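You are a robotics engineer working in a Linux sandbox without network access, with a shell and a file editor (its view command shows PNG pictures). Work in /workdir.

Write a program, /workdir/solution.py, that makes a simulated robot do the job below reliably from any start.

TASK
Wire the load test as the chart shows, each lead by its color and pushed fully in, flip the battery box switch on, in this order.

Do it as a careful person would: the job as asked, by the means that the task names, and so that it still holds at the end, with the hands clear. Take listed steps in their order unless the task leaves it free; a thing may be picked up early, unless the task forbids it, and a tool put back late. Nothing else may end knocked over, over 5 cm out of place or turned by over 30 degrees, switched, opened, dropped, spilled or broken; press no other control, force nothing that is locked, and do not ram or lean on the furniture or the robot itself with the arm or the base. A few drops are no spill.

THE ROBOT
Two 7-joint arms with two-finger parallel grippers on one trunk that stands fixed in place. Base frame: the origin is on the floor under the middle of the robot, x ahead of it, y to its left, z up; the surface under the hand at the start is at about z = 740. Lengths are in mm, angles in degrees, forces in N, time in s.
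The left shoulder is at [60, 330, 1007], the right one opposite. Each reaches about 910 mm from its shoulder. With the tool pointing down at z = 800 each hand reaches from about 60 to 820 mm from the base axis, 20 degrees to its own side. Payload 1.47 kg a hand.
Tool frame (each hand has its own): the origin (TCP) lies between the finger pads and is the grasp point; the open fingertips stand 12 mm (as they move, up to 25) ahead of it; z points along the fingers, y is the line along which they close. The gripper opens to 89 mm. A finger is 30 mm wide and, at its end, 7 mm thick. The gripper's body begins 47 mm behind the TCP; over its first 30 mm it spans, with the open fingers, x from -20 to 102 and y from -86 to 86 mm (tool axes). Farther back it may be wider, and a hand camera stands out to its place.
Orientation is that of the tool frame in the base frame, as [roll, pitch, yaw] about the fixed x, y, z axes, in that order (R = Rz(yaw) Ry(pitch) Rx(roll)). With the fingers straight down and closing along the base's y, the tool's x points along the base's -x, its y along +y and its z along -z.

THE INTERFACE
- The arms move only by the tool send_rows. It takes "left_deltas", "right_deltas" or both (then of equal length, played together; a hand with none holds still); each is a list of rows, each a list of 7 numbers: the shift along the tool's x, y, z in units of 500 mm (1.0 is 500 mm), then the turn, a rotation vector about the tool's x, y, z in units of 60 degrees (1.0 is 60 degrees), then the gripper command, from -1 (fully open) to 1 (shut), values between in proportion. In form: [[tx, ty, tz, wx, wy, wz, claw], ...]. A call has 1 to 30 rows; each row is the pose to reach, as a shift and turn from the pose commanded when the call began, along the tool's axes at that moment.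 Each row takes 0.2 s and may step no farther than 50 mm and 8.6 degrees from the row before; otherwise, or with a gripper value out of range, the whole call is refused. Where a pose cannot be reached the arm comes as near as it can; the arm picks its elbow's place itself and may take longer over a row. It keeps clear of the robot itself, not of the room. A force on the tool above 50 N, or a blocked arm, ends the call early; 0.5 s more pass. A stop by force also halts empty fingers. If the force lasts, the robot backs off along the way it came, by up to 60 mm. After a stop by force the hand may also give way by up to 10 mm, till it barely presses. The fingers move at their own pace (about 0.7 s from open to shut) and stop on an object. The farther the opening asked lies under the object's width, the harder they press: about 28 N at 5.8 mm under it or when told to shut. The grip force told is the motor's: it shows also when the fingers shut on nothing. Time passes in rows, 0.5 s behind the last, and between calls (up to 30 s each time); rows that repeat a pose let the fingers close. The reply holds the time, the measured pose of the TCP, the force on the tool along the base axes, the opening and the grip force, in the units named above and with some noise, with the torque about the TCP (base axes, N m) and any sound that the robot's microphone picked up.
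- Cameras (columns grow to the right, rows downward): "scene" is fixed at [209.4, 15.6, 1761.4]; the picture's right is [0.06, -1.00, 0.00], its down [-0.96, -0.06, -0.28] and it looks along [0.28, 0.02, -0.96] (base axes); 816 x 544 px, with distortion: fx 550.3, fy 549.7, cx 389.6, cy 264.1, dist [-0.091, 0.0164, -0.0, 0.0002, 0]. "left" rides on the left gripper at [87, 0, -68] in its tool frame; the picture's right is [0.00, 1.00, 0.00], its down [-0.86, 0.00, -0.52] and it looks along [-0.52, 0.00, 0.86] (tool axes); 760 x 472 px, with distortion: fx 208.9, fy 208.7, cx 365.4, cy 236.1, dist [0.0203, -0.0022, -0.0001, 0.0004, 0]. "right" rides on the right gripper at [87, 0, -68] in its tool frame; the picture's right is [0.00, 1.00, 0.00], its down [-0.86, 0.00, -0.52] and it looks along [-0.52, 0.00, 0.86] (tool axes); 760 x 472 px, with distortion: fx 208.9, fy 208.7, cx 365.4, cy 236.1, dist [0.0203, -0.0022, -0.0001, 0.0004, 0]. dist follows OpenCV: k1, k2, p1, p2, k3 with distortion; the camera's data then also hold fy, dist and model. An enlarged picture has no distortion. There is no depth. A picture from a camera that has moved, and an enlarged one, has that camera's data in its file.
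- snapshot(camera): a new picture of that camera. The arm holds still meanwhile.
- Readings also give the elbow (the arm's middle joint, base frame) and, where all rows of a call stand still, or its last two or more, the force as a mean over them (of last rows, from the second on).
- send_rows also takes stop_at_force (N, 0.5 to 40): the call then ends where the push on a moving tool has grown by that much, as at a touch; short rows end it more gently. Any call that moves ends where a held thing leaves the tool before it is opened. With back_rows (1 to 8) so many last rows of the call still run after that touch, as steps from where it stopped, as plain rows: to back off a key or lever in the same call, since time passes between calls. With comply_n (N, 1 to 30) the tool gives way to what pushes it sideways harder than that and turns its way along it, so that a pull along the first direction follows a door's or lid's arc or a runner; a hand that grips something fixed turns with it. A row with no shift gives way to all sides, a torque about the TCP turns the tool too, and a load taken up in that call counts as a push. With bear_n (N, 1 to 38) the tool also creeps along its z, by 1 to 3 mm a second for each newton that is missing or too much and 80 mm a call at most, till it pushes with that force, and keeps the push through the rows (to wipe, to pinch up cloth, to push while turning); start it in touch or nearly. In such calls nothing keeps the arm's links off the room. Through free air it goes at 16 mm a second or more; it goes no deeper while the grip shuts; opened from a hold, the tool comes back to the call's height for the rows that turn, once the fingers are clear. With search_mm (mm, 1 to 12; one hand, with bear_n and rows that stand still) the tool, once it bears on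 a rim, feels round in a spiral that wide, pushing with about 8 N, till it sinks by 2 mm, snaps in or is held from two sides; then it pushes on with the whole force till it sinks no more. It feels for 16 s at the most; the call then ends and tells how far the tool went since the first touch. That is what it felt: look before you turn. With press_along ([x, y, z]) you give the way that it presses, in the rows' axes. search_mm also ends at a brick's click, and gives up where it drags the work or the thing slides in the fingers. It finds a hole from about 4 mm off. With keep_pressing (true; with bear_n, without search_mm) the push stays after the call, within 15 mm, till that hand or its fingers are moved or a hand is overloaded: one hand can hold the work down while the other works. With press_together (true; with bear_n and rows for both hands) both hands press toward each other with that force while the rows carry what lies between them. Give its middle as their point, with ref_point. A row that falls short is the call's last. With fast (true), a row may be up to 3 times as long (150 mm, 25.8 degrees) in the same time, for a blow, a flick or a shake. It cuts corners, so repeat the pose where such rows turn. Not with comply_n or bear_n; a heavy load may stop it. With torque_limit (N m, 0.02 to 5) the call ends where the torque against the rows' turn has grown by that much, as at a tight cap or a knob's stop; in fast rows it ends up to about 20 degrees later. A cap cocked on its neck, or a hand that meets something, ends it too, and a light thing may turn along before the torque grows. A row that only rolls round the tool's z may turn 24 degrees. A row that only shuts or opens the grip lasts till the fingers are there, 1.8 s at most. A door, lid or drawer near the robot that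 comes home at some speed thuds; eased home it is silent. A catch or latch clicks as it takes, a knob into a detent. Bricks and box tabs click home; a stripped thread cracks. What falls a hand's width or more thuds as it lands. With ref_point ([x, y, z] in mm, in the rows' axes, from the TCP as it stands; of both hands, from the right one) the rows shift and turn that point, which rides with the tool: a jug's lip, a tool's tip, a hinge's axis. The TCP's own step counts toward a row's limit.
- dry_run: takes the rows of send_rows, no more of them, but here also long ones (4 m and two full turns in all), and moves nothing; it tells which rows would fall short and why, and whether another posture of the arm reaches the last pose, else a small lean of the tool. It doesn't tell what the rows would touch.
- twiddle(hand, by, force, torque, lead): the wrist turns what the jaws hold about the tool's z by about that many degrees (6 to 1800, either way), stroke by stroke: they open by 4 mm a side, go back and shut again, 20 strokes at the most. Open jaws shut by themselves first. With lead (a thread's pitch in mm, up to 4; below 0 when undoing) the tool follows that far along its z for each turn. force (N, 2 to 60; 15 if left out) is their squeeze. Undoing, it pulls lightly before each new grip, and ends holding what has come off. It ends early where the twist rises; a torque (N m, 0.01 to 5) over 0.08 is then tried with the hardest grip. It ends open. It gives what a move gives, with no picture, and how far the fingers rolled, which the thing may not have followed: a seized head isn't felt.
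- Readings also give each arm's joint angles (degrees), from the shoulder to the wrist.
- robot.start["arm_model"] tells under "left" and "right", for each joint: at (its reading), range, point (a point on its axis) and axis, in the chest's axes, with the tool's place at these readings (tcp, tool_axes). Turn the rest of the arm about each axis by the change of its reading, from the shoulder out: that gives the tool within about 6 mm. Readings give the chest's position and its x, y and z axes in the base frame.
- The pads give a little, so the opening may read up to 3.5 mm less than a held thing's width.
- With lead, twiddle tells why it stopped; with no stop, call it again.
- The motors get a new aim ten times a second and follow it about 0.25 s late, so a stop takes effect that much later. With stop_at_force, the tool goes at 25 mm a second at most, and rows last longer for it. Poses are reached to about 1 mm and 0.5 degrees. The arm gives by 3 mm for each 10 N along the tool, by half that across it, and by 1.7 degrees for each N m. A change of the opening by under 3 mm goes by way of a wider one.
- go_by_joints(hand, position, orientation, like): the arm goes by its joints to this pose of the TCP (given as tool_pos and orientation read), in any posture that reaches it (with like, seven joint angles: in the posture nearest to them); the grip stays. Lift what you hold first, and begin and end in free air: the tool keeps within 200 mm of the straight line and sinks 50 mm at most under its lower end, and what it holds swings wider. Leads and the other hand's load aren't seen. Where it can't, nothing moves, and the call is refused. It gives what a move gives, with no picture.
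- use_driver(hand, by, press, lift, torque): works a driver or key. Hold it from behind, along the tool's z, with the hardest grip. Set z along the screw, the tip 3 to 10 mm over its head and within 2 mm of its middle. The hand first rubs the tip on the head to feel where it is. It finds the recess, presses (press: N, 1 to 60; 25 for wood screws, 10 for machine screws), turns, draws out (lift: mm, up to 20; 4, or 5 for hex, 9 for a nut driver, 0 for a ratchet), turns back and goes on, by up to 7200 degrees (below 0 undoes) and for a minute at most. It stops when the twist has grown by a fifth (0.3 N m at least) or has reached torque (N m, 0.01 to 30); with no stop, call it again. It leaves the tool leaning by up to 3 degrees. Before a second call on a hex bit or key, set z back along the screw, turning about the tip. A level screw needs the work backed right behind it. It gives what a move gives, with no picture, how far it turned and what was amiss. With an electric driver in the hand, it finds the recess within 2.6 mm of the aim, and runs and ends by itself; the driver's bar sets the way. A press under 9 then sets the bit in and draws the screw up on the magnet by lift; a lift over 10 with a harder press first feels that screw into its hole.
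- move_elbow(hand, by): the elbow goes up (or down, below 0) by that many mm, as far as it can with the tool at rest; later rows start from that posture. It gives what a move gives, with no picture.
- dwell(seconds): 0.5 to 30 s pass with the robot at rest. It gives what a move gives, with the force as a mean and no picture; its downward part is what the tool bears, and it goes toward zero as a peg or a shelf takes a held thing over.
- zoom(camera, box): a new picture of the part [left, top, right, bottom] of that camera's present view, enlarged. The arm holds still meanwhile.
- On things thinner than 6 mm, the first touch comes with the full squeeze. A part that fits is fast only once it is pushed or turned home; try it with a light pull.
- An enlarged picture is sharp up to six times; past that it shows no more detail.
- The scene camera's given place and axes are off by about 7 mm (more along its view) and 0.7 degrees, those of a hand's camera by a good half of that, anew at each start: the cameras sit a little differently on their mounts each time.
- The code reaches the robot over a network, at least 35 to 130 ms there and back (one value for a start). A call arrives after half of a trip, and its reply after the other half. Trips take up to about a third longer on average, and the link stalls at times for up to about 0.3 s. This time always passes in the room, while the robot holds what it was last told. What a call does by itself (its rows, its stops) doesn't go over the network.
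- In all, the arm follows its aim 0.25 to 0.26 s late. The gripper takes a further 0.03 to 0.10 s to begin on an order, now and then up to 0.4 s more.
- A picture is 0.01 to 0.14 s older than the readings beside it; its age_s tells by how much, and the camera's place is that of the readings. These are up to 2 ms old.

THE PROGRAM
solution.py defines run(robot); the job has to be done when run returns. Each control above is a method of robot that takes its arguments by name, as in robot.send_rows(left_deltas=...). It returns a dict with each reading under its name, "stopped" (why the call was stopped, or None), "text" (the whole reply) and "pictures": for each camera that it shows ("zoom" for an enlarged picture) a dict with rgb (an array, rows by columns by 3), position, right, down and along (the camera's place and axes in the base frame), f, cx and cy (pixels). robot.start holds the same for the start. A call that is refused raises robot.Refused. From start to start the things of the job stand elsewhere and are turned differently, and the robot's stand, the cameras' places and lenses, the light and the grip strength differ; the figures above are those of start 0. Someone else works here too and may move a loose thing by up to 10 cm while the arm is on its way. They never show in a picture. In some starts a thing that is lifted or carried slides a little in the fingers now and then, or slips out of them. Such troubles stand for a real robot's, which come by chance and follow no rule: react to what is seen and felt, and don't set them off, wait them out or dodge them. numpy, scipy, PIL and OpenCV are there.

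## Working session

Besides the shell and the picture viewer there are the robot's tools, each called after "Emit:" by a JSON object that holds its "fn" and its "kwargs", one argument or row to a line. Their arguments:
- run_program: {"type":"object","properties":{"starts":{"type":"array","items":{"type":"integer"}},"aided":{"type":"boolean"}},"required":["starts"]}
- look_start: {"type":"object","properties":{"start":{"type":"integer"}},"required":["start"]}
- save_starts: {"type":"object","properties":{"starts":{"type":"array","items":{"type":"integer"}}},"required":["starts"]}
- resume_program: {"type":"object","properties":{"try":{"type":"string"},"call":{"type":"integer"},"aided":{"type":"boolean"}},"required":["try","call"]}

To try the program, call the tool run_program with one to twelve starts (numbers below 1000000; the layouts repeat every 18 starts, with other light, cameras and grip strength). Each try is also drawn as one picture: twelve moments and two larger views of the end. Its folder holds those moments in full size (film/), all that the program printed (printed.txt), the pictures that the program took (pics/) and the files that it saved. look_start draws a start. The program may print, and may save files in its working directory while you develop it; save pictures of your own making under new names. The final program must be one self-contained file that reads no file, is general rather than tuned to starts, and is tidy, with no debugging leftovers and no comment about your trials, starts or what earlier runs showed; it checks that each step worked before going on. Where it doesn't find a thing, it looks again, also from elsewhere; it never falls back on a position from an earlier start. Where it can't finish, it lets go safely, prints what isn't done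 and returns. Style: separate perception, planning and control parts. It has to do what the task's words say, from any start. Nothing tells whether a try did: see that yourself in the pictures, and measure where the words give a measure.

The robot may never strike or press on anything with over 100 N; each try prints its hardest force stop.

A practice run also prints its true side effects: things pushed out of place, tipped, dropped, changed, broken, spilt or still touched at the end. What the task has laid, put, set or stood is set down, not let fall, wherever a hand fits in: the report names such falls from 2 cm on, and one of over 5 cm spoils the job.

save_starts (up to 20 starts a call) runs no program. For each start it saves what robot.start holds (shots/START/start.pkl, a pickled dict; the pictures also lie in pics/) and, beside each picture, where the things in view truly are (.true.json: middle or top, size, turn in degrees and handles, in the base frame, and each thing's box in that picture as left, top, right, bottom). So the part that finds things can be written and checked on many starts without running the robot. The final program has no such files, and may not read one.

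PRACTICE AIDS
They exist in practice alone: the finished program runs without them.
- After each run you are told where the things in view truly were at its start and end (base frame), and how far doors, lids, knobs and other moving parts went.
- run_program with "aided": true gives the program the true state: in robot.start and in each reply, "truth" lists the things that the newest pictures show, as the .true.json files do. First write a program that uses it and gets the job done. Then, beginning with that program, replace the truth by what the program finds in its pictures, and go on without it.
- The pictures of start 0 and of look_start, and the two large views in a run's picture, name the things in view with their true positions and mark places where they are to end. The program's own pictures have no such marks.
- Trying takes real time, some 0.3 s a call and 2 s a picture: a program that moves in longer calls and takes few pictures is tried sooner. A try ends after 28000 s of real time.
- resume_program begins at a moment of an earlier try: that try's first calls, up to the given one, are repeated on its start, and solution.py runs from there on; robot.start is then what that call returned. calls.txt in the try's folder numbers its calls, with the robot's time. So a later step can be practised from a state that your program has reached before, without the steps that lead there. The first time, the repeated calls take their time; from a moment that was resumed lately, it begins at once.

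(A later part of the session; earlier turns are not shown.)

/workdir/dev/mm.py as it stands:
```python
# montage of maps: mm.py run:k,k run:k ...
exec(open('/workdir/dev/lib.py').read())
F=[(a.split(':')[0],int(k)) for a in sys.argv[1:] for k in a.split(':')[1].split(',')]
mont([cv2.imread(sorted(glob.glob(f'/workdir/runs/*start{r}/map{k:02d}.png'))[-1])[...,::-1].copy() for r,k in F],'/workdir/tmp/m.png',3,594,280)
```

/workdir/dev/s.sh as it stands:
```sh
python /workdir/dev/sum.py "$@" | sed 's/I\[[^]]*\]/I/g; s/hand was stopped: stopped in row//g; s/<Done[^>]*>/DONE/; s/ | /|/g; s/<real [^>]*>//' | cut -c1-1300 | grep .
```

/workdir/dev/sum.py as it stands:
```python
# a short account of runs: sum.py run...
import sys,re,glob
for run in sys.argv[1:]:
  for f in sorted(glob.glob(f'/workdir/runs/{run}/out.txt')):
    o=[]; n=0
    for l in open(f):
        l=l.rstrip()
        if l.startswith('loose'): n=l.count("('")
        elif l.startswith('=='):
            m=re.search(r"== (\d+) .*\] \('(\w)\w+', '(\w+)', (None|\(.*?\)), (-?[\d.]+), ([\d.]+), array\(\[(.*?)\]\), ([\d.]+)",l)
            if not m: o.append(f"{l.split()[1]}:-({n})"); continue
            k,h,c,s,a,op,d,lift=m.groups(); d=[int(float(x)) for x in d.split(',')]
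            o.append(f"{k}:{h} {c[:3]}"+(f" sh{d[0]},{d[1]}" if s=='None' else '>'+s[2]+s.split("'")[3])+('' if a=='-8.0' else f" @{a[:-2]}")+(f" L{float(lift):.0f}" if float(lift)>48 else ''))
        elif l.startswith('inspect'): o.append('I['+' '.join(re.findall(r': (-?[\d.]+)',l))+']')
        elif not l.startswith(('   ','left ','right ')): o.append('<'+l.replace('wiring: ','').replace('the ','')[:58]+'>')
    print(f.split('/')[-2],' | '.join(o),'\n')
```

Emit:
{"fn": "run_program", "kwargs": {
  "starts": [108,109,110,111,112,113,114,115,116,117,118,119],
  "aided": false
}}

```text
start 108: the program ran to its end; ended at 827 s after 482 calls; force stops 0; side effects: none; picture: runs/019_start108/film.png
truly, at the start (base frame, mm): black banana lead middle [394.0, 176.0, 742.0]; black rig plug middle [507.0, 169.0, 745.0], turned 73.0 degrees; black rig plug middle [492.0, 119.0, 745.0], turned 73.0 degrees; red banana lead middle [407.0, 72.0, 742.0]; red rig plug middle [519.0, 46.0, 745.0], turned 64.0 degrees; red rig plug middle [495.0, -1.0, 745.0], turned 64.0 degrees; yellow banana lead middle [430.0, 274.0, 742.0]; yellow rig plug middle [541.0, 300.0, 745.0], turned 90.0 degrees; yellow rig plug middle [541.0, 248.0, 745.0], turned 90.0 degrees; orange banana lead middle [444.0, -211.0, 742.0]; orange rig plug middle [552.0, -174.0, 745.0], turned 96.0 degrees; orange rig plug middle [557.0, -226.0, 745.0], turned 96.0 degrees; blue banana lead middle [378.0, -36.0, 742.0]; blue rig plug middle [490.0, -56.0, 745.0], turned 66.0 degrees; blue rig plug middle [469.0, -104.0, 745.0], turned 66.0 degrees; battery box switch middle [624.0, 231.0, 827.0], turned to -12.0 degrees (shut -12.0, open 12.0)
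truly, at the end (base frame, mm): black banana lead middle [500.0, 107.0, 761.0]; black rig plug middle [586.0, 212.0, 782.0], turned 87.0 degrees; black rig plug middle [602.0, 2.0, 782.0], turned 90.0 degrees; red banana lead middle [490.0, 183.0, 762.0]; red rig plug middle [589.0, 252.0, 782.0], turned 87.0 degrees; red rig plug middle [602.0, 118.0, 782.0], turned 90.0 degrees; yellow banana lead middle [508.0, 15.0, 764.0]; yellow rig plug middle [602.0, -38.0, 782.0], turned 90.0 degrees; yellow rig plug middle [602.0, 78.0, 782.0], turned 90.0 degrees; orange banana lead middle [497.0, -152.0, 763.0]; orange rig plug middle [602.0, -78.0, 782.0], turned 90.0 degrees; orange rig plug middle [601.0, -197.0, 782.0], turned 90.0 degrees; blue banana lead middle [495.0, -170.0, 763.0]; blue rig plug middle [602.0, -118.0, 782.0], turned 90.0 degrees; blue rig plug middle [600.0, -237.0, 782.0], turned 89.0 degrees; battery box switch middle [624.0, 230.0, 827.0], turned to 12.0 degrees (shut -12.0, open 12.0)
truly, parts that move: battery box switch turns from -12 (shut) to 12 (open) degrees: -12 at the start, -12 to 12 on the way, 12 at the end

start 109: the program ran to its end; ended at 1255 s after 736 calls; force stops 0; side effects: none; picture: runs/019_start109/film.png
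truly, at the start (base frame, mm): black banana lead middle [420.0, 9.0, 742.0]; black rig plug middle [533.0, 20.0, 745.0], turned 82.0 degrees; black rig plug middle [526.0, -31.0, 745.0], turned 82.0 degrees; red banana lead middle [487.0, -111.0, 742.0]; red rig plug middle [599.0, -93.0, 745.0], turned 86.0 degrees; red rig plug middle [596.0, -145.0, 745.0], turned 86.0 degrees; yellow banana lead middle [464.0, 162.0, 742.0]; yellow rig plug middle [578.0, 167.0, 745.0], turned 80.0 degrees; yellow rig plug middle [569.0, 116.0, 745.0], turned 80.0 degrees; orange banana lead middle [426.0, -363.0, 742.0]; orange rig plug middle [521.0, -304.0, 745.0], turned 113.0 degrees; orange rig plug middle [541.0, -351.0, 745.0], turned 113.0 degrees; blue banana lead middle [474.0, -226.0, 742.0]; blue rig plug middle [588.0, -211.0, 745.0], turned 84.0 degrees; blue rig plug middle [583.0, -262.0, 745.0], turned 84.0 degrees; battery box switch middle [671.0, 127.0, 827.0], turned to -12.0 degrees (shut -12.0, open 12.0)
truly, at the end (base frame, mm): black banana lead middle [547.0, 1.0, 761.0]; black rig plug middle [636.0, 106.0, 782.0], turned 92.0 degrees; black rig plug middle [650.0, -101.0, 782.0], turned 88.0 degrees; red banana lead middle [557.0, 79.0, 767.0]; red rig plug middle [652.0, 11.0, 782.0], turned 90.0 degrees; red rig plug middle [635.0, 146.0, 782.0], turned 92.0 degrees; yellow banana lead middle [543.0, -83.0, 762.0]; yellow rig plug middle [651.0, -29.0, 782.0], turned 90.0 degrees; yellow rig plug middle [649.0, -141.0, 782.0], turned 88.0 degrees; orange banana lead middle [533.0, -232.0, 762.0]; orange rig plug middle [648.0, -181.0, 782.0], turned 88.0 degrees; orange rig plug middle [629.0, -303.0, 782.0], turned 92.0 degrees; blue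 banana lead middle [533.0, -275.0, 763.0]; blue rig plug middle [646.0, -220.0, 782.0], turned 88.0 degrees; blue rig plug middle [630.0, -343.0, 782.0], turned 92.0 degrees; battery box switch middle [672.0, 127.0, 827.0], turned to 12.0 degrees (shut -12.0, open 12.0)
truly, parts that move: battery box switch turns from -12 (shut) to 12 (open) degrees: -12 at the start, -12 to 12 on the way, 12 at the end

start 110: the program ran to its end; ended at 1223 s after 685 calls; force stops 0; side effects: none; picture: runs/019_start110/film.png
truly, at the start (base frame, mm): black banana lead middle [452.0, 154.0, 742.0]; black rig plug middle [566.0, 154.0, 745.0], turned 77.0 degrees; black rig plug middle [554.0, 103.0, 745.0], turned 77.0 degrees; red banana lead middle [488.0, -23.0, 744.0]; red rig plug middle [587.0, 37.0, 745.0], turned 109.0 degrees; red rig plug middle [601.0, -13.0, 745.0], turned 106.0 degrees; yellow banana lead middle [485.0, 236.0, 742.0]; yellow rig plug middle [596.0, 265.0, 745.0], turned 92.0 degrees; yellow rig plug middle [597.0, 213.0, 745.0], turned 92.0 degrees; orange banana lead middle [415.0, -191.0, 742.0]; orange rig plug middle [529.0, -187.0, 745.0], turned 79.0 degrees; orange rig plug middle [519.0, -238.0, 745.0], turned 79.0 degrees; blue banana lead middle [448.0, -95.0, 743.0]; blue rig plug middle [560.0, -93.0, 745.0], turned 78.0 degrees; blue rig plug middle [554.0, -138.0, 745.0], turned 79.0 degrees; battery box switch middle [677.0, 241.0, 827.0], turned to -12.0 degrees (shut -12.0, open 12.0)
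truly, at the end (base frame, mm): black banana lead middle [567.0, 141.0, 761.0]; black rig plug middle [636.0, 268.0, 782.0], turned 77.0 degrees; black rig plug middle [652.0, 7.0, 782.0], turned 89.0 degrees; red banana lead middle [567.0, 223.0, 769.0]; red rig plug middle [643.0, 119.0, 782.0], turned 83.0 degrees; red rig plug middle [645.0, 307.0, 782.0], turned 77.0 degrees; yellow banana lead middle [552.0, 15.0, 762.0]; yellow rig plug middle [651.0, -33.0, 782.0], turned 89.0 degrees; yellow rig plug middle [638.0, 79.0, 782.0], turned 83.0 degrees; orange banana lead middle [536.0, -125.0, 762.0]; orange rig plug middle [651.0, -74.0, 782.0], turned 89.0 degrees; orange rig plug middle [634.0, -197.0, 782.0], turned 83.0 degrees; blue banana lead middle [533.0, -163.0, 764.0]; blue rig plug middle [650.0, -113.0, 782.0], turned 89.0 degrees; blue rig plug middle [629.0, -236.0, 782.0], turned 83.0 degrees; battery box switch middle [676.0, 279.0, 827.0], turned to 12.0 degrees (shut -12.0, open 12.0)
truly, parts that move: battery box switch turns from -12 (shut) to 12 (open) degrees: -12 at the start, -12 to 12 on the way, 12 at the end

start 111: the program ran to its end; ended at 1032 s after 624 calls; force stops 0; side effects: none; picture: runs/019_start111/film.png
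truly, at the start (base frame, mm): black banana lead middle [300.0, 117.0, 742.0]; black rig plug middle [411.0, 141.0, 745.0], turned 89.0 degrees; black rig plug middle [410.0, 89.0, 745.0], turned 89.0 degrees; red banana lead middle [332.0, -26.0, 746.0]; red rig plug middle [436.0, 15.0, 745.0], turned 100.0 degrees; red rig plug middle [445.0, -35.0, 745.0], turned 99.0 degrees; yellow banana lead middle [299.0, 200.0, 742.0]; yellow rig plug middle [381.0, 279.0, 745.0], turned 121.0 degrees; yellow rig plug middle [408.0, 234.0, 745.0], turned 121.0 degrees; orange banana lead middle [266.0, -132.0, 742.0]; orange rig plug middle [375.0, -165.0, 745.0], turned 60.0 degrees; orange rig plug middle [349.0, -210.0, 745.0], turned 60.0 degrees; blue banana lead middle [260.0, -38.0, 742.0]; blue rig plug middle [373.0, -54.0, 745.0], turned 69.0 degrees; blue rig plug middle [354.0, -102.0, 745.0], turned 69.0 degrees; battery box switch middle [508.0, 234.0, 827.0], turned to -12.0 degrees (shut -12.0, open 12.0)
truly, at the end (base frame, mm): black banana lead middle [393.0, 95.0, 762.0]; black rig plug middle [477.0, 206.0, 782.0], turned 102.0 degrees; black rig plug middle [502.0, 3.0, 782.0], turned 90.0 degrees; red banana lead middle [362.0, 175.0, 764.0]; red rig plug middle [469.0, 245.0, 782.0], turned 102.0 degrees; red rig plug middle [468.0, 122.0, 782.0], turned 92.0 degrees; yellow banana lead middle [394.0, 7.0, 763.0]; yellow rig plug middle [502.0, -37.0, 782.0], turned 90.0 degrees; yellow rig plug middle [469.0, 82.0, 782.0], turned 92.0 degrees; orange banana lead middle [379.0, -130.0, 762.0]; orange rig plug middle [502.0, -78.0, 782.0], turned 90.0 degrees; orange rig plug middle [466.0, -199.0, 782.0], turned 92.0 degrees; blue banana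 lead middle [379.0, -165.0, 762.0]; blue rig plug middle [502.0, -117.0, 782.0], turned 90.0 degrees; blue rig plug middle [466.0, -238.0, 782.0], turned 91.0 degrees; battery box switch middle [508.0, 233.0, 827.0], turned to 12.0 degrees (shut -12.0, open 12.0)
truly, parts that move: battery box switch turns from -12 (shut) to 12 (open) degrees: -12 at the start, -12 to 12 on the way, 12 at the end

start 112: the program ran to its end; ended at 831 s after 479 calls; force stops 0; side effects: none; picture: runs/019_start112/film.png
truly, at the start (base frame, mm): black banana lead middle [369.0, 96.0, 742.0]; black rig plug middle [483.0, 97.0, 745.0], turned 77.0 degrees; black rig plug middle [471.0, 46.0, 745.0], turned 77.0 degrees; red banana lead middle [402.0, -45.0, 742.0]; red rig plug middle [507.0, 0.0, 745.0], turned 100.0 degrees; red rig plug middle [516.0, -52.0, 745.0], turned 100.0 degrees; yellow banana lead middle [385.0, 208.0, 742.0]; yellow rig plug middle [499.0, 209.0, 745.0], turned 78.0 degrees; yellow rig plug middle [488.0, 159.0, 745.0], turned 78.0 degrees; orange banana lead middle [377.0, -302.0, 742.0]; orange rig plug middle [481.0, -257.0, 745.0], turned 100.0 degrees; orange rig plug middle [490.0, -308.0, 745.0], turned 100.0 degrees; blue banana lead middle [426.0, -189.0, 742.0]; blue rig plug middle [510.0, -111.0, 745.0], turned 120.0 degrees; blue rig plug middle [535.0, -157.0, 745.0], turned 120.0 degrees; battery box switch middle [623.0, 178.0, 827.0], turned to -12.0 degrees (shut -12.0, open 12.0)
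truly, at the end (base frame, mm): black banana lead middle [498.0, 52.0, 761.0]; black rig plug middle [587.0, 156.0, 782.0], turned 92.0 degrees; black rig plug middle [601.0, -48.0, 782.0], turned 90.0 degrees; red banana lead middle [488.0, 129.0, 762.0]; red rig plug middle [586.0, 196.0, 782.0], turned 92.0 degrees; red rig plug middle [602.0, 74.0, 782.0], turned 90.0 degrees; yellow banana lead middle [511.0, -35.0, 765.0]; yellow rig plug middle [601.0, -88.0, 782.0], turned 90.0 degrees; yellow rig plug middle [602.0, 34.0, 782.0], turned 90.0 degrees; orange banana lead middle [495.0, -195.0, 763.0]; orange rig plug middle [602.0, -128.0, 782.0], turned 90.0 degrees; orange rig plug middle [601.0, -254.0, 782.0], turned 88.0 degrees; blue banana lead middle [497.0, -215.0, 763.0]; blue rig plug middle [602.0, -168.0, 782.0], turned 90.0 degrees; blue rig plug middle [599.0, -294.0, 782.0], turned 87.0 degrees; battery box switch middle [623.0, 177.0, 827.0], turned to 12.0 degrees (shut -12.0, open 12.0)
truly, parts that move: battery box switch turns from -12 (shut) to 12 (open) degrees: -12 at the start, -12 to 12 on the way, 12 at the end

start 113: the program ran to its end; ended at 962 s after 551 calls; force stops 0; side effects: none; picture: runs/019_start113/film.png
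truly, at the start (base frame, mm): black banana lead middle [329.0, 194.0, 743.0]; black rig plug middle [428.0, 234.0, 746.0], turned 93.0 degrees; black rig plug middle [447.0, 192.0, 745.0], turned 101.0 degrees; red banana lead middle [400.0, 82.0, 742.0]; red rig plug middle [496.0, 124.0, 745.0], turned 115.0 degrees; red rig plug middle [518.0, 76.0, 745.0], turned 115.0 degrees; yellow banana lead middle [343.0, 257.0, 743.0]; yellow rig plug middle [428.0, 335.0, 745.0], turned 122.0 degrees; yellow rig plug middle [450.0, 289.0, 745.0], turned 121.0 degrees; orange banana lead middle [337.0, -128.0, 742.0]; orange rig plug middle [439.0, -78.0, 745.0], turned 103.0 degrees; orange rig plug middle [451.0, -129.0, 745.0], turned 103.0 degrees; blue banana lead middle [316.0, 34.0, 742.0]; blue rig plug middle [430.0, 26.0, 745.0], turned 73.0 degrees; blue rig plug middle [414.0, -23.0, 745.0], turned 73.0 degrees; battery box switch middle [571.0, 323.0, 827.0], turned to -12.0 degrees (shut -12.0, open 12.0)
truly, at the end (base frame, mm): black banana lead middle [447.0, 199.0, 761.0]; black rig plug middle [535.0, 302.0, 782.0], turned 91.0 degrees; black rig plug middle [552.0, 102.0, 782.0], turned 90.0 degrees; red banana lead middle [469.0, 314.0, 770.0]; red rig plug middle [551.0, 219.0, 782.0], turned 89.0 degrees; red rig plug middle [535.0, 342.0, 782.0], turned 91.0 degrees; yellow banana lead middle [445.0, 119.0, 762.0]; yellow rig plug middle [551.0, 179.0, 782.0], turned 89.0 degrees; yellow rig plug middle [552.0, 62.0, 782.0], turned 90.0 degrees; orange banana lead middle [438.0, -31.0, 762.0]; orange rig plug middle [552.0, 22.0, 782.0], turned 90.0 degrees; orange rig plug middle [535.0, -98.0, 782.0], turned 89.0 degrees; blue banana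 lead middle [436.0, -72.0, 763.0]; blue rig plug middle [552.0, -18.0, 782.0], turned 90.0 degrees; blue rig plug middle [534.0, -138.0, 782.0], turned 89.0 degrees; battery box switch middle [571.0, 322.0, 827.0], turned to 12.0 degrees (shut -12.0, open 12.0)
truly, parts that move: battery box switch turns from -12 (shut) to 12 (open) degrees: -12 at the start, -12 to 12 on the way, 12 at the end

start 114: the program ran to its end; ended at 897 s after 529 calls; force stops 0; side effects: none; picture: runs/019_start114/film.png
truly, at the start (base frame, mm): black banana lead middle [360.0, 134.0, 742.0]; black rig plug middle [473.0, 127.0, 745.0], turned 78.0 degrees; black rig plug middle [460.0, 81.0, 745.0], turned 75.0 degrees; red banana lead middle [347.0, 8.0, 742.0]; red rig plug middle [460.0, 26.0, 745.0], turned 86.0 degrees; red rig plug middle [456.0, -26.0, 745.0], turned 86.0 degrees; yellow banana lead middle [358.0, 182.0, 744.0]; yellow rig plug middle [441.0, 257.0, 745.0], turned 122.0 degrees; yellow rig plug middle [467.0, 215.0, 745.0], turned 119.0 degrees; orange banana lead middle [343.0, -252.0, 742.0]; orange rig plug middle [446.0, -203.0, 745.0], turned 102.0 degrees; orange rig plug middle [457.0, -254.0, 745.0], turned 102.0 degrees; blue banana lead middle [329.0, -114.0, 742.0]; blue rig plug middle [443.0, -105.0, 745.0], turned 81.0 degrees; blue rig plug middle [435.0, -156.0, 745.0], turned 81.0 degrees; battery box switch middle [548.0, 228.0, 827.0], turned to -12.0 degrees (shut -12.0, open 12.0)
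truly, at the end (base frame, mm): black banana lead middle [438.0, 99.0, 761.0]; black rig plug middle [512.0, 209.0, 782.0], turned 89.0 degrees; black rig plug middle [552.0, 1.0, 782.0], turned 90.0 degrees; red banana lead middle [447.0, 185.0, 772.0]; red rig plug middle [552.0, 118.0, 782.0], turned 90.0 degrees; red rig plug middle [513.0, 249.0, 782.0], turned 89.0 degrees; yellow banana lead middle [459.0, 16.0, 763.0]; yellow rig plug middle [552.0, -39.0, 782.0], turned 90.0 degrees; yellow rig plug middle [552.0, 78.0, 782.0], turned 90.0 degrees; orange banana lead middle [443.0, -140.0, 763.0]; orange rig plug middle [552.0, -79.0, 782.0], turned 90.0 degrees; orange rig plug middle [548.0, -200.0, 782.0], turned 94.0 degrees; blue banana lead middle [445.0, -180.0, 762.0]; blue rig plug middle [552.0, -119.0, 782.0], turned 90.0 degrees; blue rig plug middle [551.0, -239.0, 782.0], turned 93.0 degrees; battery box switch middle [548.0, 227.0, 827.0], turned to 12.0 degrees (shut -12.0, open 12.0)
truly, parts that move: battery box switch turns from -12 (shut) to 12 (open) degrees: -12 at the start, -12 to 12 on the way, 12 at the end

start 115: the program ran to its end; ended at 813 s after 469 calls; force stops 0; side effects: none; picture: runs/019_start115/film.png
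truly, at the start (base frame, mm): black banana lead middle [299.0, 212.0, 742.0]; black rig plug middle [410.0, 185.0, 745.0], turned 63.0 degrees; black rig plug middle [386.0, 139.0, 745.0], turned 63.0 degrees; red banana lead middle [325.0, 93.0, 742.0]; red rig plug middle [438.0, 78.0, 745.0], turned 69.0 degrees; red rig plug middle [419.0, 29.0, 745.0], turned 69.0 degrees; yellow banana lead middle [276.0, 304.0, 742.0]; yellow rig plug middle [390.0, 313.0, 745.0], turned 81.0 degrees; yellow rig plug middle [382.0, 262.0, 745.0], turned 81.0 degrees; orange banana lead middle [316.0, -200.0, 742.0]; orange rig plug middle [422.0, -158.0, 745.0], turned 98.0 degrees; orange rig plug middle [430.0, -209.0, 745.0], turned 98.0 degrees; blue banana lead middle [291.0, -102.0, 742.0]; blue rig plug middle [385.0, -36.0, 745.0], turned 112.0 degrees; blue rig plug middle [404.0, -84.0, 745.0], turned 112.0 degrees; battery box switch middle [499.0, 280.0, 827.0], turned to -12.0 degrees (shut -12.0, open 12.0)
truly, at the end (base frame, mm): black banana lead middle [377.0, 144.0, 760.0]; black rig plug middle [466.0, 254.0, 782.0], turned 98.0 degrees; black rig plug middle [478.0, 48.0, 782.0], turned 94.0 degrees; red banana lead middle [375.0, 220.0, 763.0]; red rig plug middle [461.0, 294.0, 782.0], turned 98.0 degrees; red rig plug middle [500.0, 169.0, 782.0], turned 90.0 degrees; yellow banana lead middle [399.0, 66.0, 767.0]; yellow rig plug middle [481.0, 8.0, 782.0], turned 94.0 degrees; yellow rig plug middle [500.0, 129.0, 782.0], turned 90.0 degrees; orange banana lead middle [380.0, -91.0, 763.0]; orange rig plug middle [484.0, -32.0, 782.0], turned 94.0 degrees; orange rig plug middle [491.0, -146.0, 782.0], turned 81.0 degrees; blue banana lead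 middle [382.0, -108.0, 761.0]; blue rig plug middle [487.0, -72.0, 782.0], turned 94.0 degrees; blue rig plug middle [484.0, -185.0, 782.0], turned 80.0 degrees; battery box switch middle [499.0, 279.0, 827.0], turned to 12.0 degrees (shut -12.0, open 12.0)
truly, parts that move: battery box switch turns from -12 (shut) to 12 (open) degrees: -12 at the start, -12 to 12 on the way, 12 at the end

start 116: the program ran to its end; ended at 1171 s after 658 calls; force stops 0; side effects: none; picture: runs/019_start116/film.png
truly, at the start (base frame, mm): black banana lead middle [500.0, 101.0, 742.0]; black rig plug middle [614.0, 89.0, 745.0], turned 71.0 degrees; black rig plug middle [597.0, 40.0, 745.0], turned 71.0 degrees; red banana lead middle [498.0, -11.0, 742.0]; red rig plug middle [612.0, -5.0, 745.0], turned 80.0 degrees; red rig plug middle [603.0, -57.0, 745.0], turned 80.0 degrees; yellow banana lead middle [480.0, 211.0, 742.0]; yellow rig plug middle [590.0, 241.0, 745.0], turned 92.0 degrees; yellow rig plug middle [592.0, 189.0, 745.0], turned 92.0 degrees; orange banana lead middle [426.0, -296.0, 743.0]; orange rig plug middle [502.0, -211.0, 746.0], turned 127.0 degrees; orange rig plug middle [532.0, -253.0, 745.0], turned 125.0 degrees; blue banana lead middle [505.0, -203.0, 742.0]; blue rig plug middle [605.0, -148.0, 745.0], turned 105.0 degrees; blue rig plug middle [619.0, -198.0, 745.0], turned 105.0 degrees; battery box switch middle [727.0, 173.0, 827.0], turned to -12.0 degrees (shut -12.0, open 12.0)
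truly, at the end (base frame, mm): black banana lead middle [597.0, 53.0, 761.0]; black rig plug middle [692.0, 151.0, 782.0], turned 93.0 degrees; black rig plug middle [700.0, -45.0, 782.0], turned 85.0 degrees; red banana lead middle [589.0, 122.0, 762.0]; red rig plug middle [690.0, 191.0, 782.0], turned 93.0 degrees; red rig plug middle [701.0, 67.0, 782.0], turned 91.0 degrees; yellow banana lead middle [607.0, -36.0, 765.0]; yellow rig plug middle [697.0, -85.0, 782.0], turned 85.0 degrees; yellow rig plug middle [702.0, 27.0, 782.0], turned 91.0 degrees; orange banana lead middle [587.0, -183.0, 763.0]; orange rig plug middle [693.0, -125.0, 782.0], turned 85.0 degrees; orange rig plug middle [693.0, -248.0, 782.0], turned 90.0 degrees; blue banana lead middle [585.0, -225.0, 761.0]; blue rig plug middle [690.0, -165.0, 782.0], turned 85.0 degrees; blue rig plug middle [693.0, -288.0, 782.0], turned 89.0 degrees; battery box switch middle [727.0, 172.0, 827.0], turned to 12.0 degrees (shut -12.0, open 12.0)
truly, parts that move: battery box switch turns from -12 (shut) to 12 (open) degrees: -12 at the start, -12 to 12 on the way, 12 at the end

start 117: the program ran to its end; ended at 855 s after 495 calls; force stops 0; side effects: none; picture: runs/019_start117/film.png
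truly, at the start (base frame, mm): black banana lead middle [498.0, 121.0, 742.0]; black rig plug middle [601.0, 171.0, 745.0], turned 102.0 degrees; black rig plug middle [612.0, 120.0, 745.0], turned 102.0 degrees; red banana lead middle [525.0, 5.0, 742.0]; red rig plug middle [629.0, 53.0, 745.0], turned 102.0 degrees; red rig plug middle [639.0, 2.0, 745.0], turned 102.0 degrees; yellow banana lead middle [456.0, 242.0, 742.0]; yellow rig plug middle [569.0, 257.0, 745.0], turned 85.0 degrees; yellow rig plug middle [564.0, 205.0, 745.0], turned 85.0 degrees; orange banana lead middle [418.0, -121.0, 743.0]; orange rig plug middle [529.0, -160.0, 746.0], turned 59.0 degrees; orange rig plug middle [491.0, -205.0, 746.0], turned 57.0 degrees; blue banana lead middle [516.0, -157.0, 742.0]; blue rig plug middle [620.0, -109.0, 745.0], turned 101.0 degrees; blue rig plug middle [630.0, -160.0, 745.0], turned 101.0 degrees; battery box switch middle [715.0, 231.0, 827.0], turned to -12.0 degrees (shut -12.0, open 12.0)
truly, at the end (base frame, mm): black banana lead middle [596.0, 107.0, 761.0]; black rig plug middle [677.0, 214.0, 782.0], turned 84.0 degrees; black rig plug middle [702.0, 2.0, 782.0], turned 90.0 degrees; red banana lead middle [607.0, 194.0, 771.0]; red rig plug middle [701.0, 116.0, 782.0], turned 91.0 degrees; red rig plug middle [681.0, 254.0, 782.0], turned 84.0 degrees; yellow banana lead middle [610.0, 10.0, 763.0]; yellow rig plug middle [702.0, -38.0, 782.0], turned 90.0 degrees; yellow rig plug middle [701.0, 76.0, 782.0], turned 91.0 degrees; orange banana lead middle [591.0, -141.0, 762.0]; orange rig plug middle [702.0, -78.0, 782.0], turned 90.0 degrees; orange rig plug middle [690.0, -207.0, 782.0], turned 96.0 degrees; blue banana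 lead middle [592.0, -184.0, 763.0]; blue rig plug middle [702.0, -118.0, 782.0], turned 90.0 degrees; blue rig plug middle [694.0, -247.0, 782.0], turned 96.0 degrees; battery box switch middle [715.0, 230.0, 827.0], turned to 12.0 degrees (shut -12.0, open 12.0)
truly, parts that move: battery box switch turns from -12 (shut) to 12 (open) degrees: -12 at the start, -12 to 12 on the way, 12 at the end

start 118: the program ran to its end; ended at 1075 s after 610 calls; force stops 0; side effects: none; picture: runs/019_start118/film.png
truly, at the start (base frame, mm): black banana lead middle [394.0, 187.0, 743.0]; black rig plug middle [489.0, 260.0, 745.0], turned 117.0 degrees; black rig plug middle [499.0, 209.0, 745.0], turned 120.0 degrees; red banana lead middle [370.0, 119.0, 745.0]; red rig plug middle [482.0, 146.0, 745.0], turned 91.0 degrees; red rig plug middle [481.0, 94.0, 745.0], turned 89.0 degrees; yellow banana lead middle [411.0, 362.0, 742.0]; yellow rig plug middle [525.0, 368.0, 745.0], turned 80.0 degrees; yellow rig plug middle [515.0, 316.0, 745.0], turned 80.0 degrees; orange banana lead middle [426.0, -89.0, 742.0]; orange rig plug middle [540.0, -83.0, 745.0], turned 80.0 degrees; orange rig plug middle [531.0, -134.0, 745.0], turned 80.0 degrees; blue banana lead middle [337.0, 59.0, 742.0]; blue rig plug middle [451.0, 60.0, 745.0], turned 77.0 degrees; blue rig plug middle [440.0, 10.0, 745.0], turned 77.0 degrees; battery box switch middle [603.0, 331.0, 827.0], turned to -12.0 degrees (shut -12.0, open 12.0)
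truly, at the end (base frame, mm): black banana lead middle [490.0, 195.0, 761.0]; black rig plug middle [569.0, 307.0, 782.0], turned 95.0 degrees; black rig plug middle [602.0, 102.0, 782.0], turned 90.0 degrees; red banana lead middle [471.0, 270.0, 762.0]; red rig plug middle [565.0, 347.0, 782.0], turned 95.0 degrees; red rig plug middle [587.0, 214.0, 782.0], turned 94.0 degrees; yellow banana lead middle [502.0, 106.0, 764.0]; yellow rig plug middle [602.0, 62.0, 782.0], turned 90.0 degrees; yellow rig plug middle [590.0, 174.0, 782.0], turned 93.0 degrees; orange banana lead middle [491.0, -31.0, 762.0]; orange rig plug middle [602.0, 22.0, 782.0], turned 90.0 degrees; orange rig plug middle [594.0, -94.0, 782.0], turned 88.0 degrees; blue banana lead middle [490.0, -72.0, 762.0]; blue rig plug middle [602.0, -18.0, 782.0], turned 90.0 degrees; blue rig plug middle [592.0, -134.0, 782.0], turned 88.0 degrees; battery box switch middle [603.0, 330.0, 827.0], turned to 12.0 degrees (shut -12.0, open 12.0)
truly, parts that move: battery box switch turns from -12 (shut) to 12 (open) degrees: -12 at the start, -12 to 12 on the way, 12 at the end

start 119: the program ran to its end; ended at 827 s after 485 calls; force stops 0; side effects: none; picture: runs/019_start119/film.png
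truly, at the start (base frame, mm): black banana lead middle [463.0, 211.0, 743.0]; black rig plug middle [572.0, 201.0, 745.0], turned 73.0 degrees; black rig plug middle [565.0, 156.0, 745.0], turned 70.0 degrees; red banana lead middle [418.0, 59.0, 742.0]; red rig plug middle [532.0, 72.0, 745.0], turned 84.0 degrees; red rig plug middle [526.0, 21.0, 745.0], turned 84.0 degrees; yellow banana lead middle [444.0, 278.0, 742.0]; yellow rig plug middle [555.0, 307.0, 745.0], turned 92.0 degrees; yellow rig plug middle [555.0, 263.0, 745.0], turned 96.0 degrees; orange banana lead middle [335.0, -102.0, 740.0]; orange rig plug middle [434.0, -127.0, 745.0], turned 62.0 degrees; orange rig plug middle [441.0, -159.0, 745.0], turned 66.0 degrees; blue banana lead middle [435.0, -64.0, 742.0]; blue rig plug middle [548.0, -44.0, 745.0], turned 87.0 degrees; blue rig plug middle [544.0, -96.0, 745.0], turned 87.0 degrees; battery box switch middle [662.0, 286.0, 827.0], turned to -12.0 degrees (shut -12.0, open 12.0)
truly, at the end (base frame, mm): black banana lead middle [545.0, 148.0, 760.0]; black rig plug middle [630.0, 260.0, 782.0], turned 100.0 degrees; black rig plug middle [650.0, 51.0, 782.0], turned 91.0 degrees; red banana lead middle [545.0, 230.0, 765.0]; red rig plug middle [647.0, 169.0, 782.0], turned 90.0 degrees; red rig plug middle [624.0, 300.0, 782.0], turned 100.0 degrees; yellow banana lead middle [557.0, 60.0, 764.0]; yellow rig plug middle [651.0, 11.0, 782.0], turned 91.0 degrees; yellow rig plug middle [647.0, 129.0, 782.0], turned 90.0 degrees; orange banana lead middle [544.0, -88.0, 763.0]; orange rig plug middle [651.0, -29.0, 782.0], turned 90.0 degrees; orange rig plug middle [650.0, -147.0, 782.0], turned 89.0 degrees; blue banana lead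 middle [543.0, -125.0, 762.0]; blue rig plug middle [652.0, -69.0, 782.0], turned 91.0 degrees; blue rig plug middle [649.0, -187.0, 782.0], turned 89.0 degrees; battery box switch middle [663.0, 285.0, 827.0], turned to 12.0 degrees (shut -12.0, open 12.0)
truly, parts that move: battery box switch turns from -12 (shut) to 12 (open) degrees: -12 at the start, -12 to 12 on the way, 12 at the end
```

```bash
cd /workdir; sh dev/s.sh '019*' | cut -c1-900; grep -h "^wiring\|^check\|^switch\|^clear\|^find" runs/019*/out.txt | cut -c1-200
```

```text
019_start108 0:l red sh-100,48|1:l bla>b-|2:r bla>cIN-|3:l yel sh-131,0|4:l red>b+|5:r red>aIN|6:r blu sh-59,24|7:r ora>cOUT+|8:r ora>l+|9:r blu>l-|10:l blu>cOUT-|11:l yel>aOUT|12:l yel>cIN+ L48|I|DONE| 
019_start109 0:r red sh-107,8|1:l bla>b-|2:r yel sh-36,-207 @-187|<something lies under a finger>|I|3:l yel sh-30,-167 @-147|4:l yel sh-83,-48 @-75|5:r blu sh-154,16|6:r blu sh-62,24|7:r ora>cOUT+|8:r ora>l+|9:r bla sh15,32 @-43|<fingers shut to 0.2 mm>|I|10:r bla sh14,32 @-23|11:r bla>cIN-|12:r red sh-77,-16|13:r yel>cIN+|14:r red sh91,96 @-2|15:l yel>aOUT|16:l red>aIN|17:r red sh-25,8 @1|18:r red>b+|19:r blu sh-23,-56 @-43|20:r blu>cOUT-|21:r blu>l-|I|DONE| 
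019_start110 0:r blu sh-19,89|1:l red sh-107,-40|2:l red sh-131,-16|3:l yel sh-80,0|4:l bla>b-|5:r bla>cIN-|6:r blu sh-124,24|7:l yel>aOUT|8:r blu sh-53,8 @4|9:l yel>cIN+ L48|10:l red>aIN|11:l red>b+|12:r ora>cOUT+|13:r ora>l+|14:r blu>l-|15:l blu>cOUT-|I|<checking: not every plug is home>|I|16:l red>aIN @-9|17:-(0)|I|18:l yel>aOUT @-9|I|DONE| 
019_start111 0:l red sh-77,-16|1:l bla>b-|2:r bla>cIN-|3:r blu sh-76,-40|4:l yel sh-130,-104|5:l red>b+|6:l yel sh-40,-16 @-43|7:r red>aIN|8:l yel>aOUT|9:l yel>cIN+ @-5 L48|<plug doesn't sit well in fingers>|I|10:l yel>cIN+ @-5 L48|11:r ora sh-47,-32|12:r ora sh-65,56|13:r blu>cOUT-|14:r blu>l- @-14 L60|<right  2 (right hand): for>|I|15:r blu>l-|16:r ora>l+|17:l ora>cOUT+|I|DONE| 
019_start112 0:l red sh-122,-16|1:l bla>b-|2:r bla>cIN-|3:l yel sh-91,24|4:l red>b+|5:r red>aIN|6:l yel>aOUT|7:l yel>cIN+ @-5|8:r ora sh-70,-24|9:r blu>l-|10:r blu>cOUT-|11:r ora>cOUT+|12:r ora>l+|I|DONE| 
019_start113 0:l bla sh-30,53|1:r blu sh-38,0|2:r blu sh-75,16|3:r ora>cOUT+|4:r ora>l+|5:r blu>l-|6:l blu>cOUT-|7:l red sh-161,-24|8:l red sh-50,-24|9:l yel>cIN+|10:l yel>aOUT|11:l bla>b-|12:l bla sh-47,24 @-23|13:l bla>cIN-|14:l red>aIN|15:l red>b+|I|DONE| 
019_start114 0:r blu sh-82,16|1:r red sh-7,-48|2:l red sh-132,8|3:l bla sh-59,16|4:l yel>aOUT|5:l yel>cIN+|6:l bla>b-|7:r bla>cIN-|8:l red>aIN|9:r red>b+ L48|10:r ora sh-101,-24|11:r blu>l-|12:l blu>cOUT-|13:r ora>cOUT+|14:r ora>l+|I|DONE| 
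019_start115 0:l red sh-141,56|1:l red sh-129,56|2:l bla>b-|3:l bla>cIN-|4:l yel>aOUT|5:l yel>cIN+ L48|6:r ora sh-112,-24|7:r blu>l-|8:l blu>cOUT-|9:l red>b+ @-14|10:r red>aIN|11:r ora>cOUT+ L60|12:r ora>l+|I|DONE| 
019_start116 0:r red sh-102,16|1:l bla>b-|2:r bla>cIN-|3:l yel sh-75,0|4:l red>b+|5:l red>aIN|6:l yel>aOUT|7:l yel sh-73,-56|8:r yel>cIN+|9:r blu sh11,-88|10:r blu sh-39,108|11:r blu sh-25,56 @-51|12:r blu sh-117,-72|13:r ora sh-13,-24 @-43|14:r blu>cOUT-|15:r blu sh14,32 @-23|16:r blu>l-|17:r ora sh-97,8 @-75|18:r ora>cOUT+|19:r ora>l+|I|DONE| 
019_start117 0:l red sh-150,-32|1:l red sh-103,-40|2:l yel>aOUT|3:l yel>cIN+|4:l bla>b-|5:r bla>cIN-|6:l red>aIN|7:l red>b+ L48|8:r blu sh-15,-80|9:r blu sh-108,16|10:r ora>cOUT+|11:r ora>l+|12:r blu>l-|13:r blu>cOUT-|I|DONE| 
019_start118 0:l bla sh0,-90|1:r blu sh-37,8|2:r ora>cOUT+|3:r ora>l+|4:l bla sh-96,-48|5:l red sh-79,24 @-43|6:l yel sh-113,24|7:l bla>cIN-|8:l red sh-22,-40|9:l bla>b-|10:l red sh-89,24|11:r blu>l-|12:l blu>cOUT-|13:l yel>aOUT|14:l yel>cIN+|15:l red sh-71,0 @4|16:l red>b+|17:l red>aIN|I|DONE| 
019_start119 0:l red sh-39,0|1:l bla>b-|2:l bla>cIN-|3:l yel sh-126,-8|4:l red>aIN|5:l red>b+|6:l yel>aOUT|7:l yel>cIN+ L48|8:r blu>cOUT-|9:r blu>l-|10:r ora sh-6,24 @-23|11:r ora>l+|12:l ora>cOUT+|I|DONE| 
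wiring: something lies under a finger
wiring: the fingers shut to 0.2 mm
checking: not every plug is home
wiring: the plug doesn't sit well in the fingers
wiring: the right hand was stopped: stopped in row 2 (right hand): the force on the tool changed by as much as was asked; the commanded pose now lies on the row's line, as far along as the tool got
```

```bash
cd /workdir && python dev/mm.py 109:2,3,4,5,9,12; sed -n '/^== 7 /,$p' runs/019_start110/out.txt | grep -v "^loose\|close\|touch\|gap \|box batt\|box load\|box conv" | sed "s/\[('.*)\] ('/('/" | cut -c1-290
```

```text
== 7 call 243 t 437.3 ('left', 'yellow', ('ammeter', 'OUT'), -8.0, 18.0, array([ 127., -127.,   36.]), 42.0, 0.0) []
   line up [ 0.59 -0.17  0.  ] [ 0.02  0.6  -0.15] 11.1
   a 11.6 [-0.82 -0.9  -1.18]
   b -1.2 [-10.02   1.86   2.28] ['heard: snap'] 11.1
   box ammeter [660.94  97.17 782.  ] -1.2 0.69
== 8 call 278 t 500.1 ('right', 'blue', None, 4.0, 18.0, array([-53.,   8.,   0.]), 18.0, 0.0) []
   box ammeter [660.87  97.06 782.  ] -1.1 0.7
== 9 call 304 t 545.7 ('left', 'yellow', ('converter', 'IN+'), -8.0, 18.0, array([  77., -295.,   36.]), 48.5, 0.0) []
   line up [1.4  0.13 0.01] [-0.03 -2.1  -0.15] 10.9
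   a 11.8 [-2.35  1.02  0.9 ]
   b 0.2 [-13.63   5.5    5.25] ['heard: snap'] 10.9
   box ammeter [661.39  97.12 782.  ] -1.3 0.7
== 10 call 337 t 612.7 ('left', 'red', ('ammeter', 'IN'), -8.0, 18.0, array([221., 105.,  36.]), 42.0, 0.0) []
   line up [ 0.22  0.74 -0.  ] [ 0.02  0.75 -0.3 ] 10.6
   a 11.2 [-2.07  0.61  0.97]
   b -0.6 [-13.11   3.43   4.37] ['heard: snap'] 10.6
   box ammeter [661.17  97.33 782.  ] -1.3 0.56
== 11 call 371 t 676.8 ('left', 'red', ('battery', '+'), -8.0, 18.0, array([214., 335.,  36.]), 45.0, 4.0931391356852265) []
   line up [-1.7  -1.08  0.  ] [-0.06  0.6   0.  ] 10.9
   a 15.3 [-11.72   0.84   4.41]
   s 7.0 [-6.77 -0.36  1.24] stopped in row 2 (left hand): it sank and bears again, or is held from two sides; the commanded pose is now the measured one
   b 0.6 [-14.85   0.79   3.47] ['heard: snap'] 10.9
   box ammeter [661.    97.28 782.  ] -1.4 0.59
== 12 call 404 t 745.5 ('right', 'orange', ('converter', 'OUT+'), -8.0, 18.0, array([121., 110.,  36.]), 42.0, 0.0) []
   line up [ 0.2 -0.  -0. ] [0.   0.15 0.15] 10.7
   a 11.5 [-0.69 -1.27  0.64]
   b -1.0 [-10.33  -3.81   3.04] ['heard: snap'] 10.7
   box ammeter [661.05  97.29 782.  ] -1.2 0.56
== 13 call 439 t 804.5 ('right', 'orange', ('load', '+'), -8.0, 18.0, array([111.,  45.,  36.]), 42.0, 0.0) []
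   line up [ 1.03  0.17 -0.  ] [0.02 0.15 0.45] 11.0
   a 10.4 [-3.3  -1.13  2.15]
   b -0.4 [-11.28  -2.07   4.16] ['heard: snap'] 11.0
   box ammeter [661.14  97.04 782.  ] -1.4 0.56
== 14 call 472 t 857.3 ('right', 'blue', ('load', '-'), -8.0, 18.0, array([ 190., -129.,   36.]), 42.0, 0.0) []
   line up [0.22 0.12 0.  ] [0.04 0.3  0.3 ] 10.6
   a 11.4 [-2.74 -0.77  0.78]
   b 0.0 [-13.8   -0.3    5.03] ['heard: snap'] 10.6
   box ammeter [661.3   97.39 782.  ] -1.8 0.55
== 15 call 506 t 920.3 ('left', 'blue', ('converter', 'OUT-'), -8.0, 18.0, array([198., -99.,  35.]), 42.0, 0.0) []
   line up [ 1.4  -0.16  0.  ] [-0.02 -1.5   0.15] 10.5
   a 17.5 [-12.89   2.42   2.94]
   s 8.2 [-7.72  0.93  0.43] stopped in row 2 (left hand): it sank and bears again, or is held from two sides; the commanded pose is now the measured one
   b 1.5 [-12.99   3.51   0.58] ['heard: snap'] 10.5
   box ammeter [628.84 113.67 782.  ] -10.8 0.28
inspect {('battery', '+'): -0.4, ('battery', '-'): -0.6, ('converter', 'IN-'): -1.0, ('converter', 'IN+'): -0.6, ('converter', 'OUT+'): -0.6, ('converter', 'OUT-'): -0.6, ('load', '+'): -0.6, ('load', '-'): -0.8}
checking: not every plug is home
   box ammeter [630.18 110.7  782.  ] -13.6 0.63
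inspect {('battery', '+'): -0.6, ('battery', '-'): -0.8, ('ammeter', 'IN'): -0.8, ('ammeter', 'OUT'): -0.8, ('converter', 'IN-'): -1.0, ('converter', 'IN+'): -0.8, ('converter', 'OUT+'): -0.8, ('converter', 'OUT-'): -0.6, ('load', '+'): -0.2, ('load', '-'): -0.4}
== 16 call 579 t 1052.3 [] ('left', 'red', ('ammeter', 'IN'), -9.0, 22.0, array([-1., -1.,  0.]), 42.0, 0.0) []
   b -1.0 [-9.22  4.19  3.81] [] 10.7
   b -3.7 [-9.46  3.5   3.99] [] 10.7
   b -8.7 [-8.11  3.39  3.62] [] 10.7
   b -12.2 [-9.36  3.62  3.52] [] 10.7
   b -16.9 [-8.38  3.63  2.84] [] 10.7
   b -19.4 [-10.48   4.29   3.29] [] 10.7
   b -25.2 [-8.54  4.2   1.9 ] [] 10.7
   b -26.1 [-15.88   7.2    5.37] [] 10.7
   b -26.3 [-24.03   9.57   7.63] [] 10.7
   box ammeter [653.56 106.95 782.  ] -14.0 0.64
== 17 call 613 t 1104.2 [] None []
   box ammeter [654.13 104.83 782.  ] -13.8 0.62
inspect {('battery', '+'): -1.0, ('battery', '-'): -1.0, ('ammeter', 'IN'): -1.0, ('ammeter', 'OUT'): -1.2, ('converter', 'IN-'): -1.0, ('converter', 'IN+'): -0.8, ('converter', 'OUT+'): -0.8, ('converter', 'OUT-'): -0.6, ('load', '+'): -0.6, ('load', '-'): -0.6}
== 18 call 637 t 1142.6 [] ('left', 'yellow', ('ammeter', 'OUT'), -9.0, 22.0, array([-1.,  0.,  0.]), 42.0, 0.0) []
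   b -2.2 [-7.4   3.81  2.9 ] [] 10.6
   b -4.1 [-12.62   3.17   4.07] [] 10.6
   b -6.2 [-16.1    2.25   4.8 ] [] 11.2
   b -8.4 [-19.74   2.09   5.41] [] 11.2
   b -11.5 [-22.     0.37   4.22] [] 11.2
   b -14.6 [-23.36  -1.64   2.66] [] 11.7
   box ammeter [652.55  96.43 782.  ] -6.0 0.62
inspect {('battery', '+'): -0.4, ('battery', '-'): -0.6, ('ammeter', 'IN'): -0.6, ('ammeter', 'OUT'): -0.2, ('converter', 'IN-'): -0.2, ('converter', 'IN+'): 0.0, ('converter', 'OUT+'): 0.0, ('converter', 'OUT-'): 0.0, ('load', '+'): -0.6, ('load', '-'): -0.6}
   press 88.6 [-0.6 -1.5  1.1] ['heard: click']
   press 88.8 [ 0.5 -0.6  0.3] ['heard: click']
Done: all ten plugs are in, and the switch is on.
real 1599 cpu 121
```

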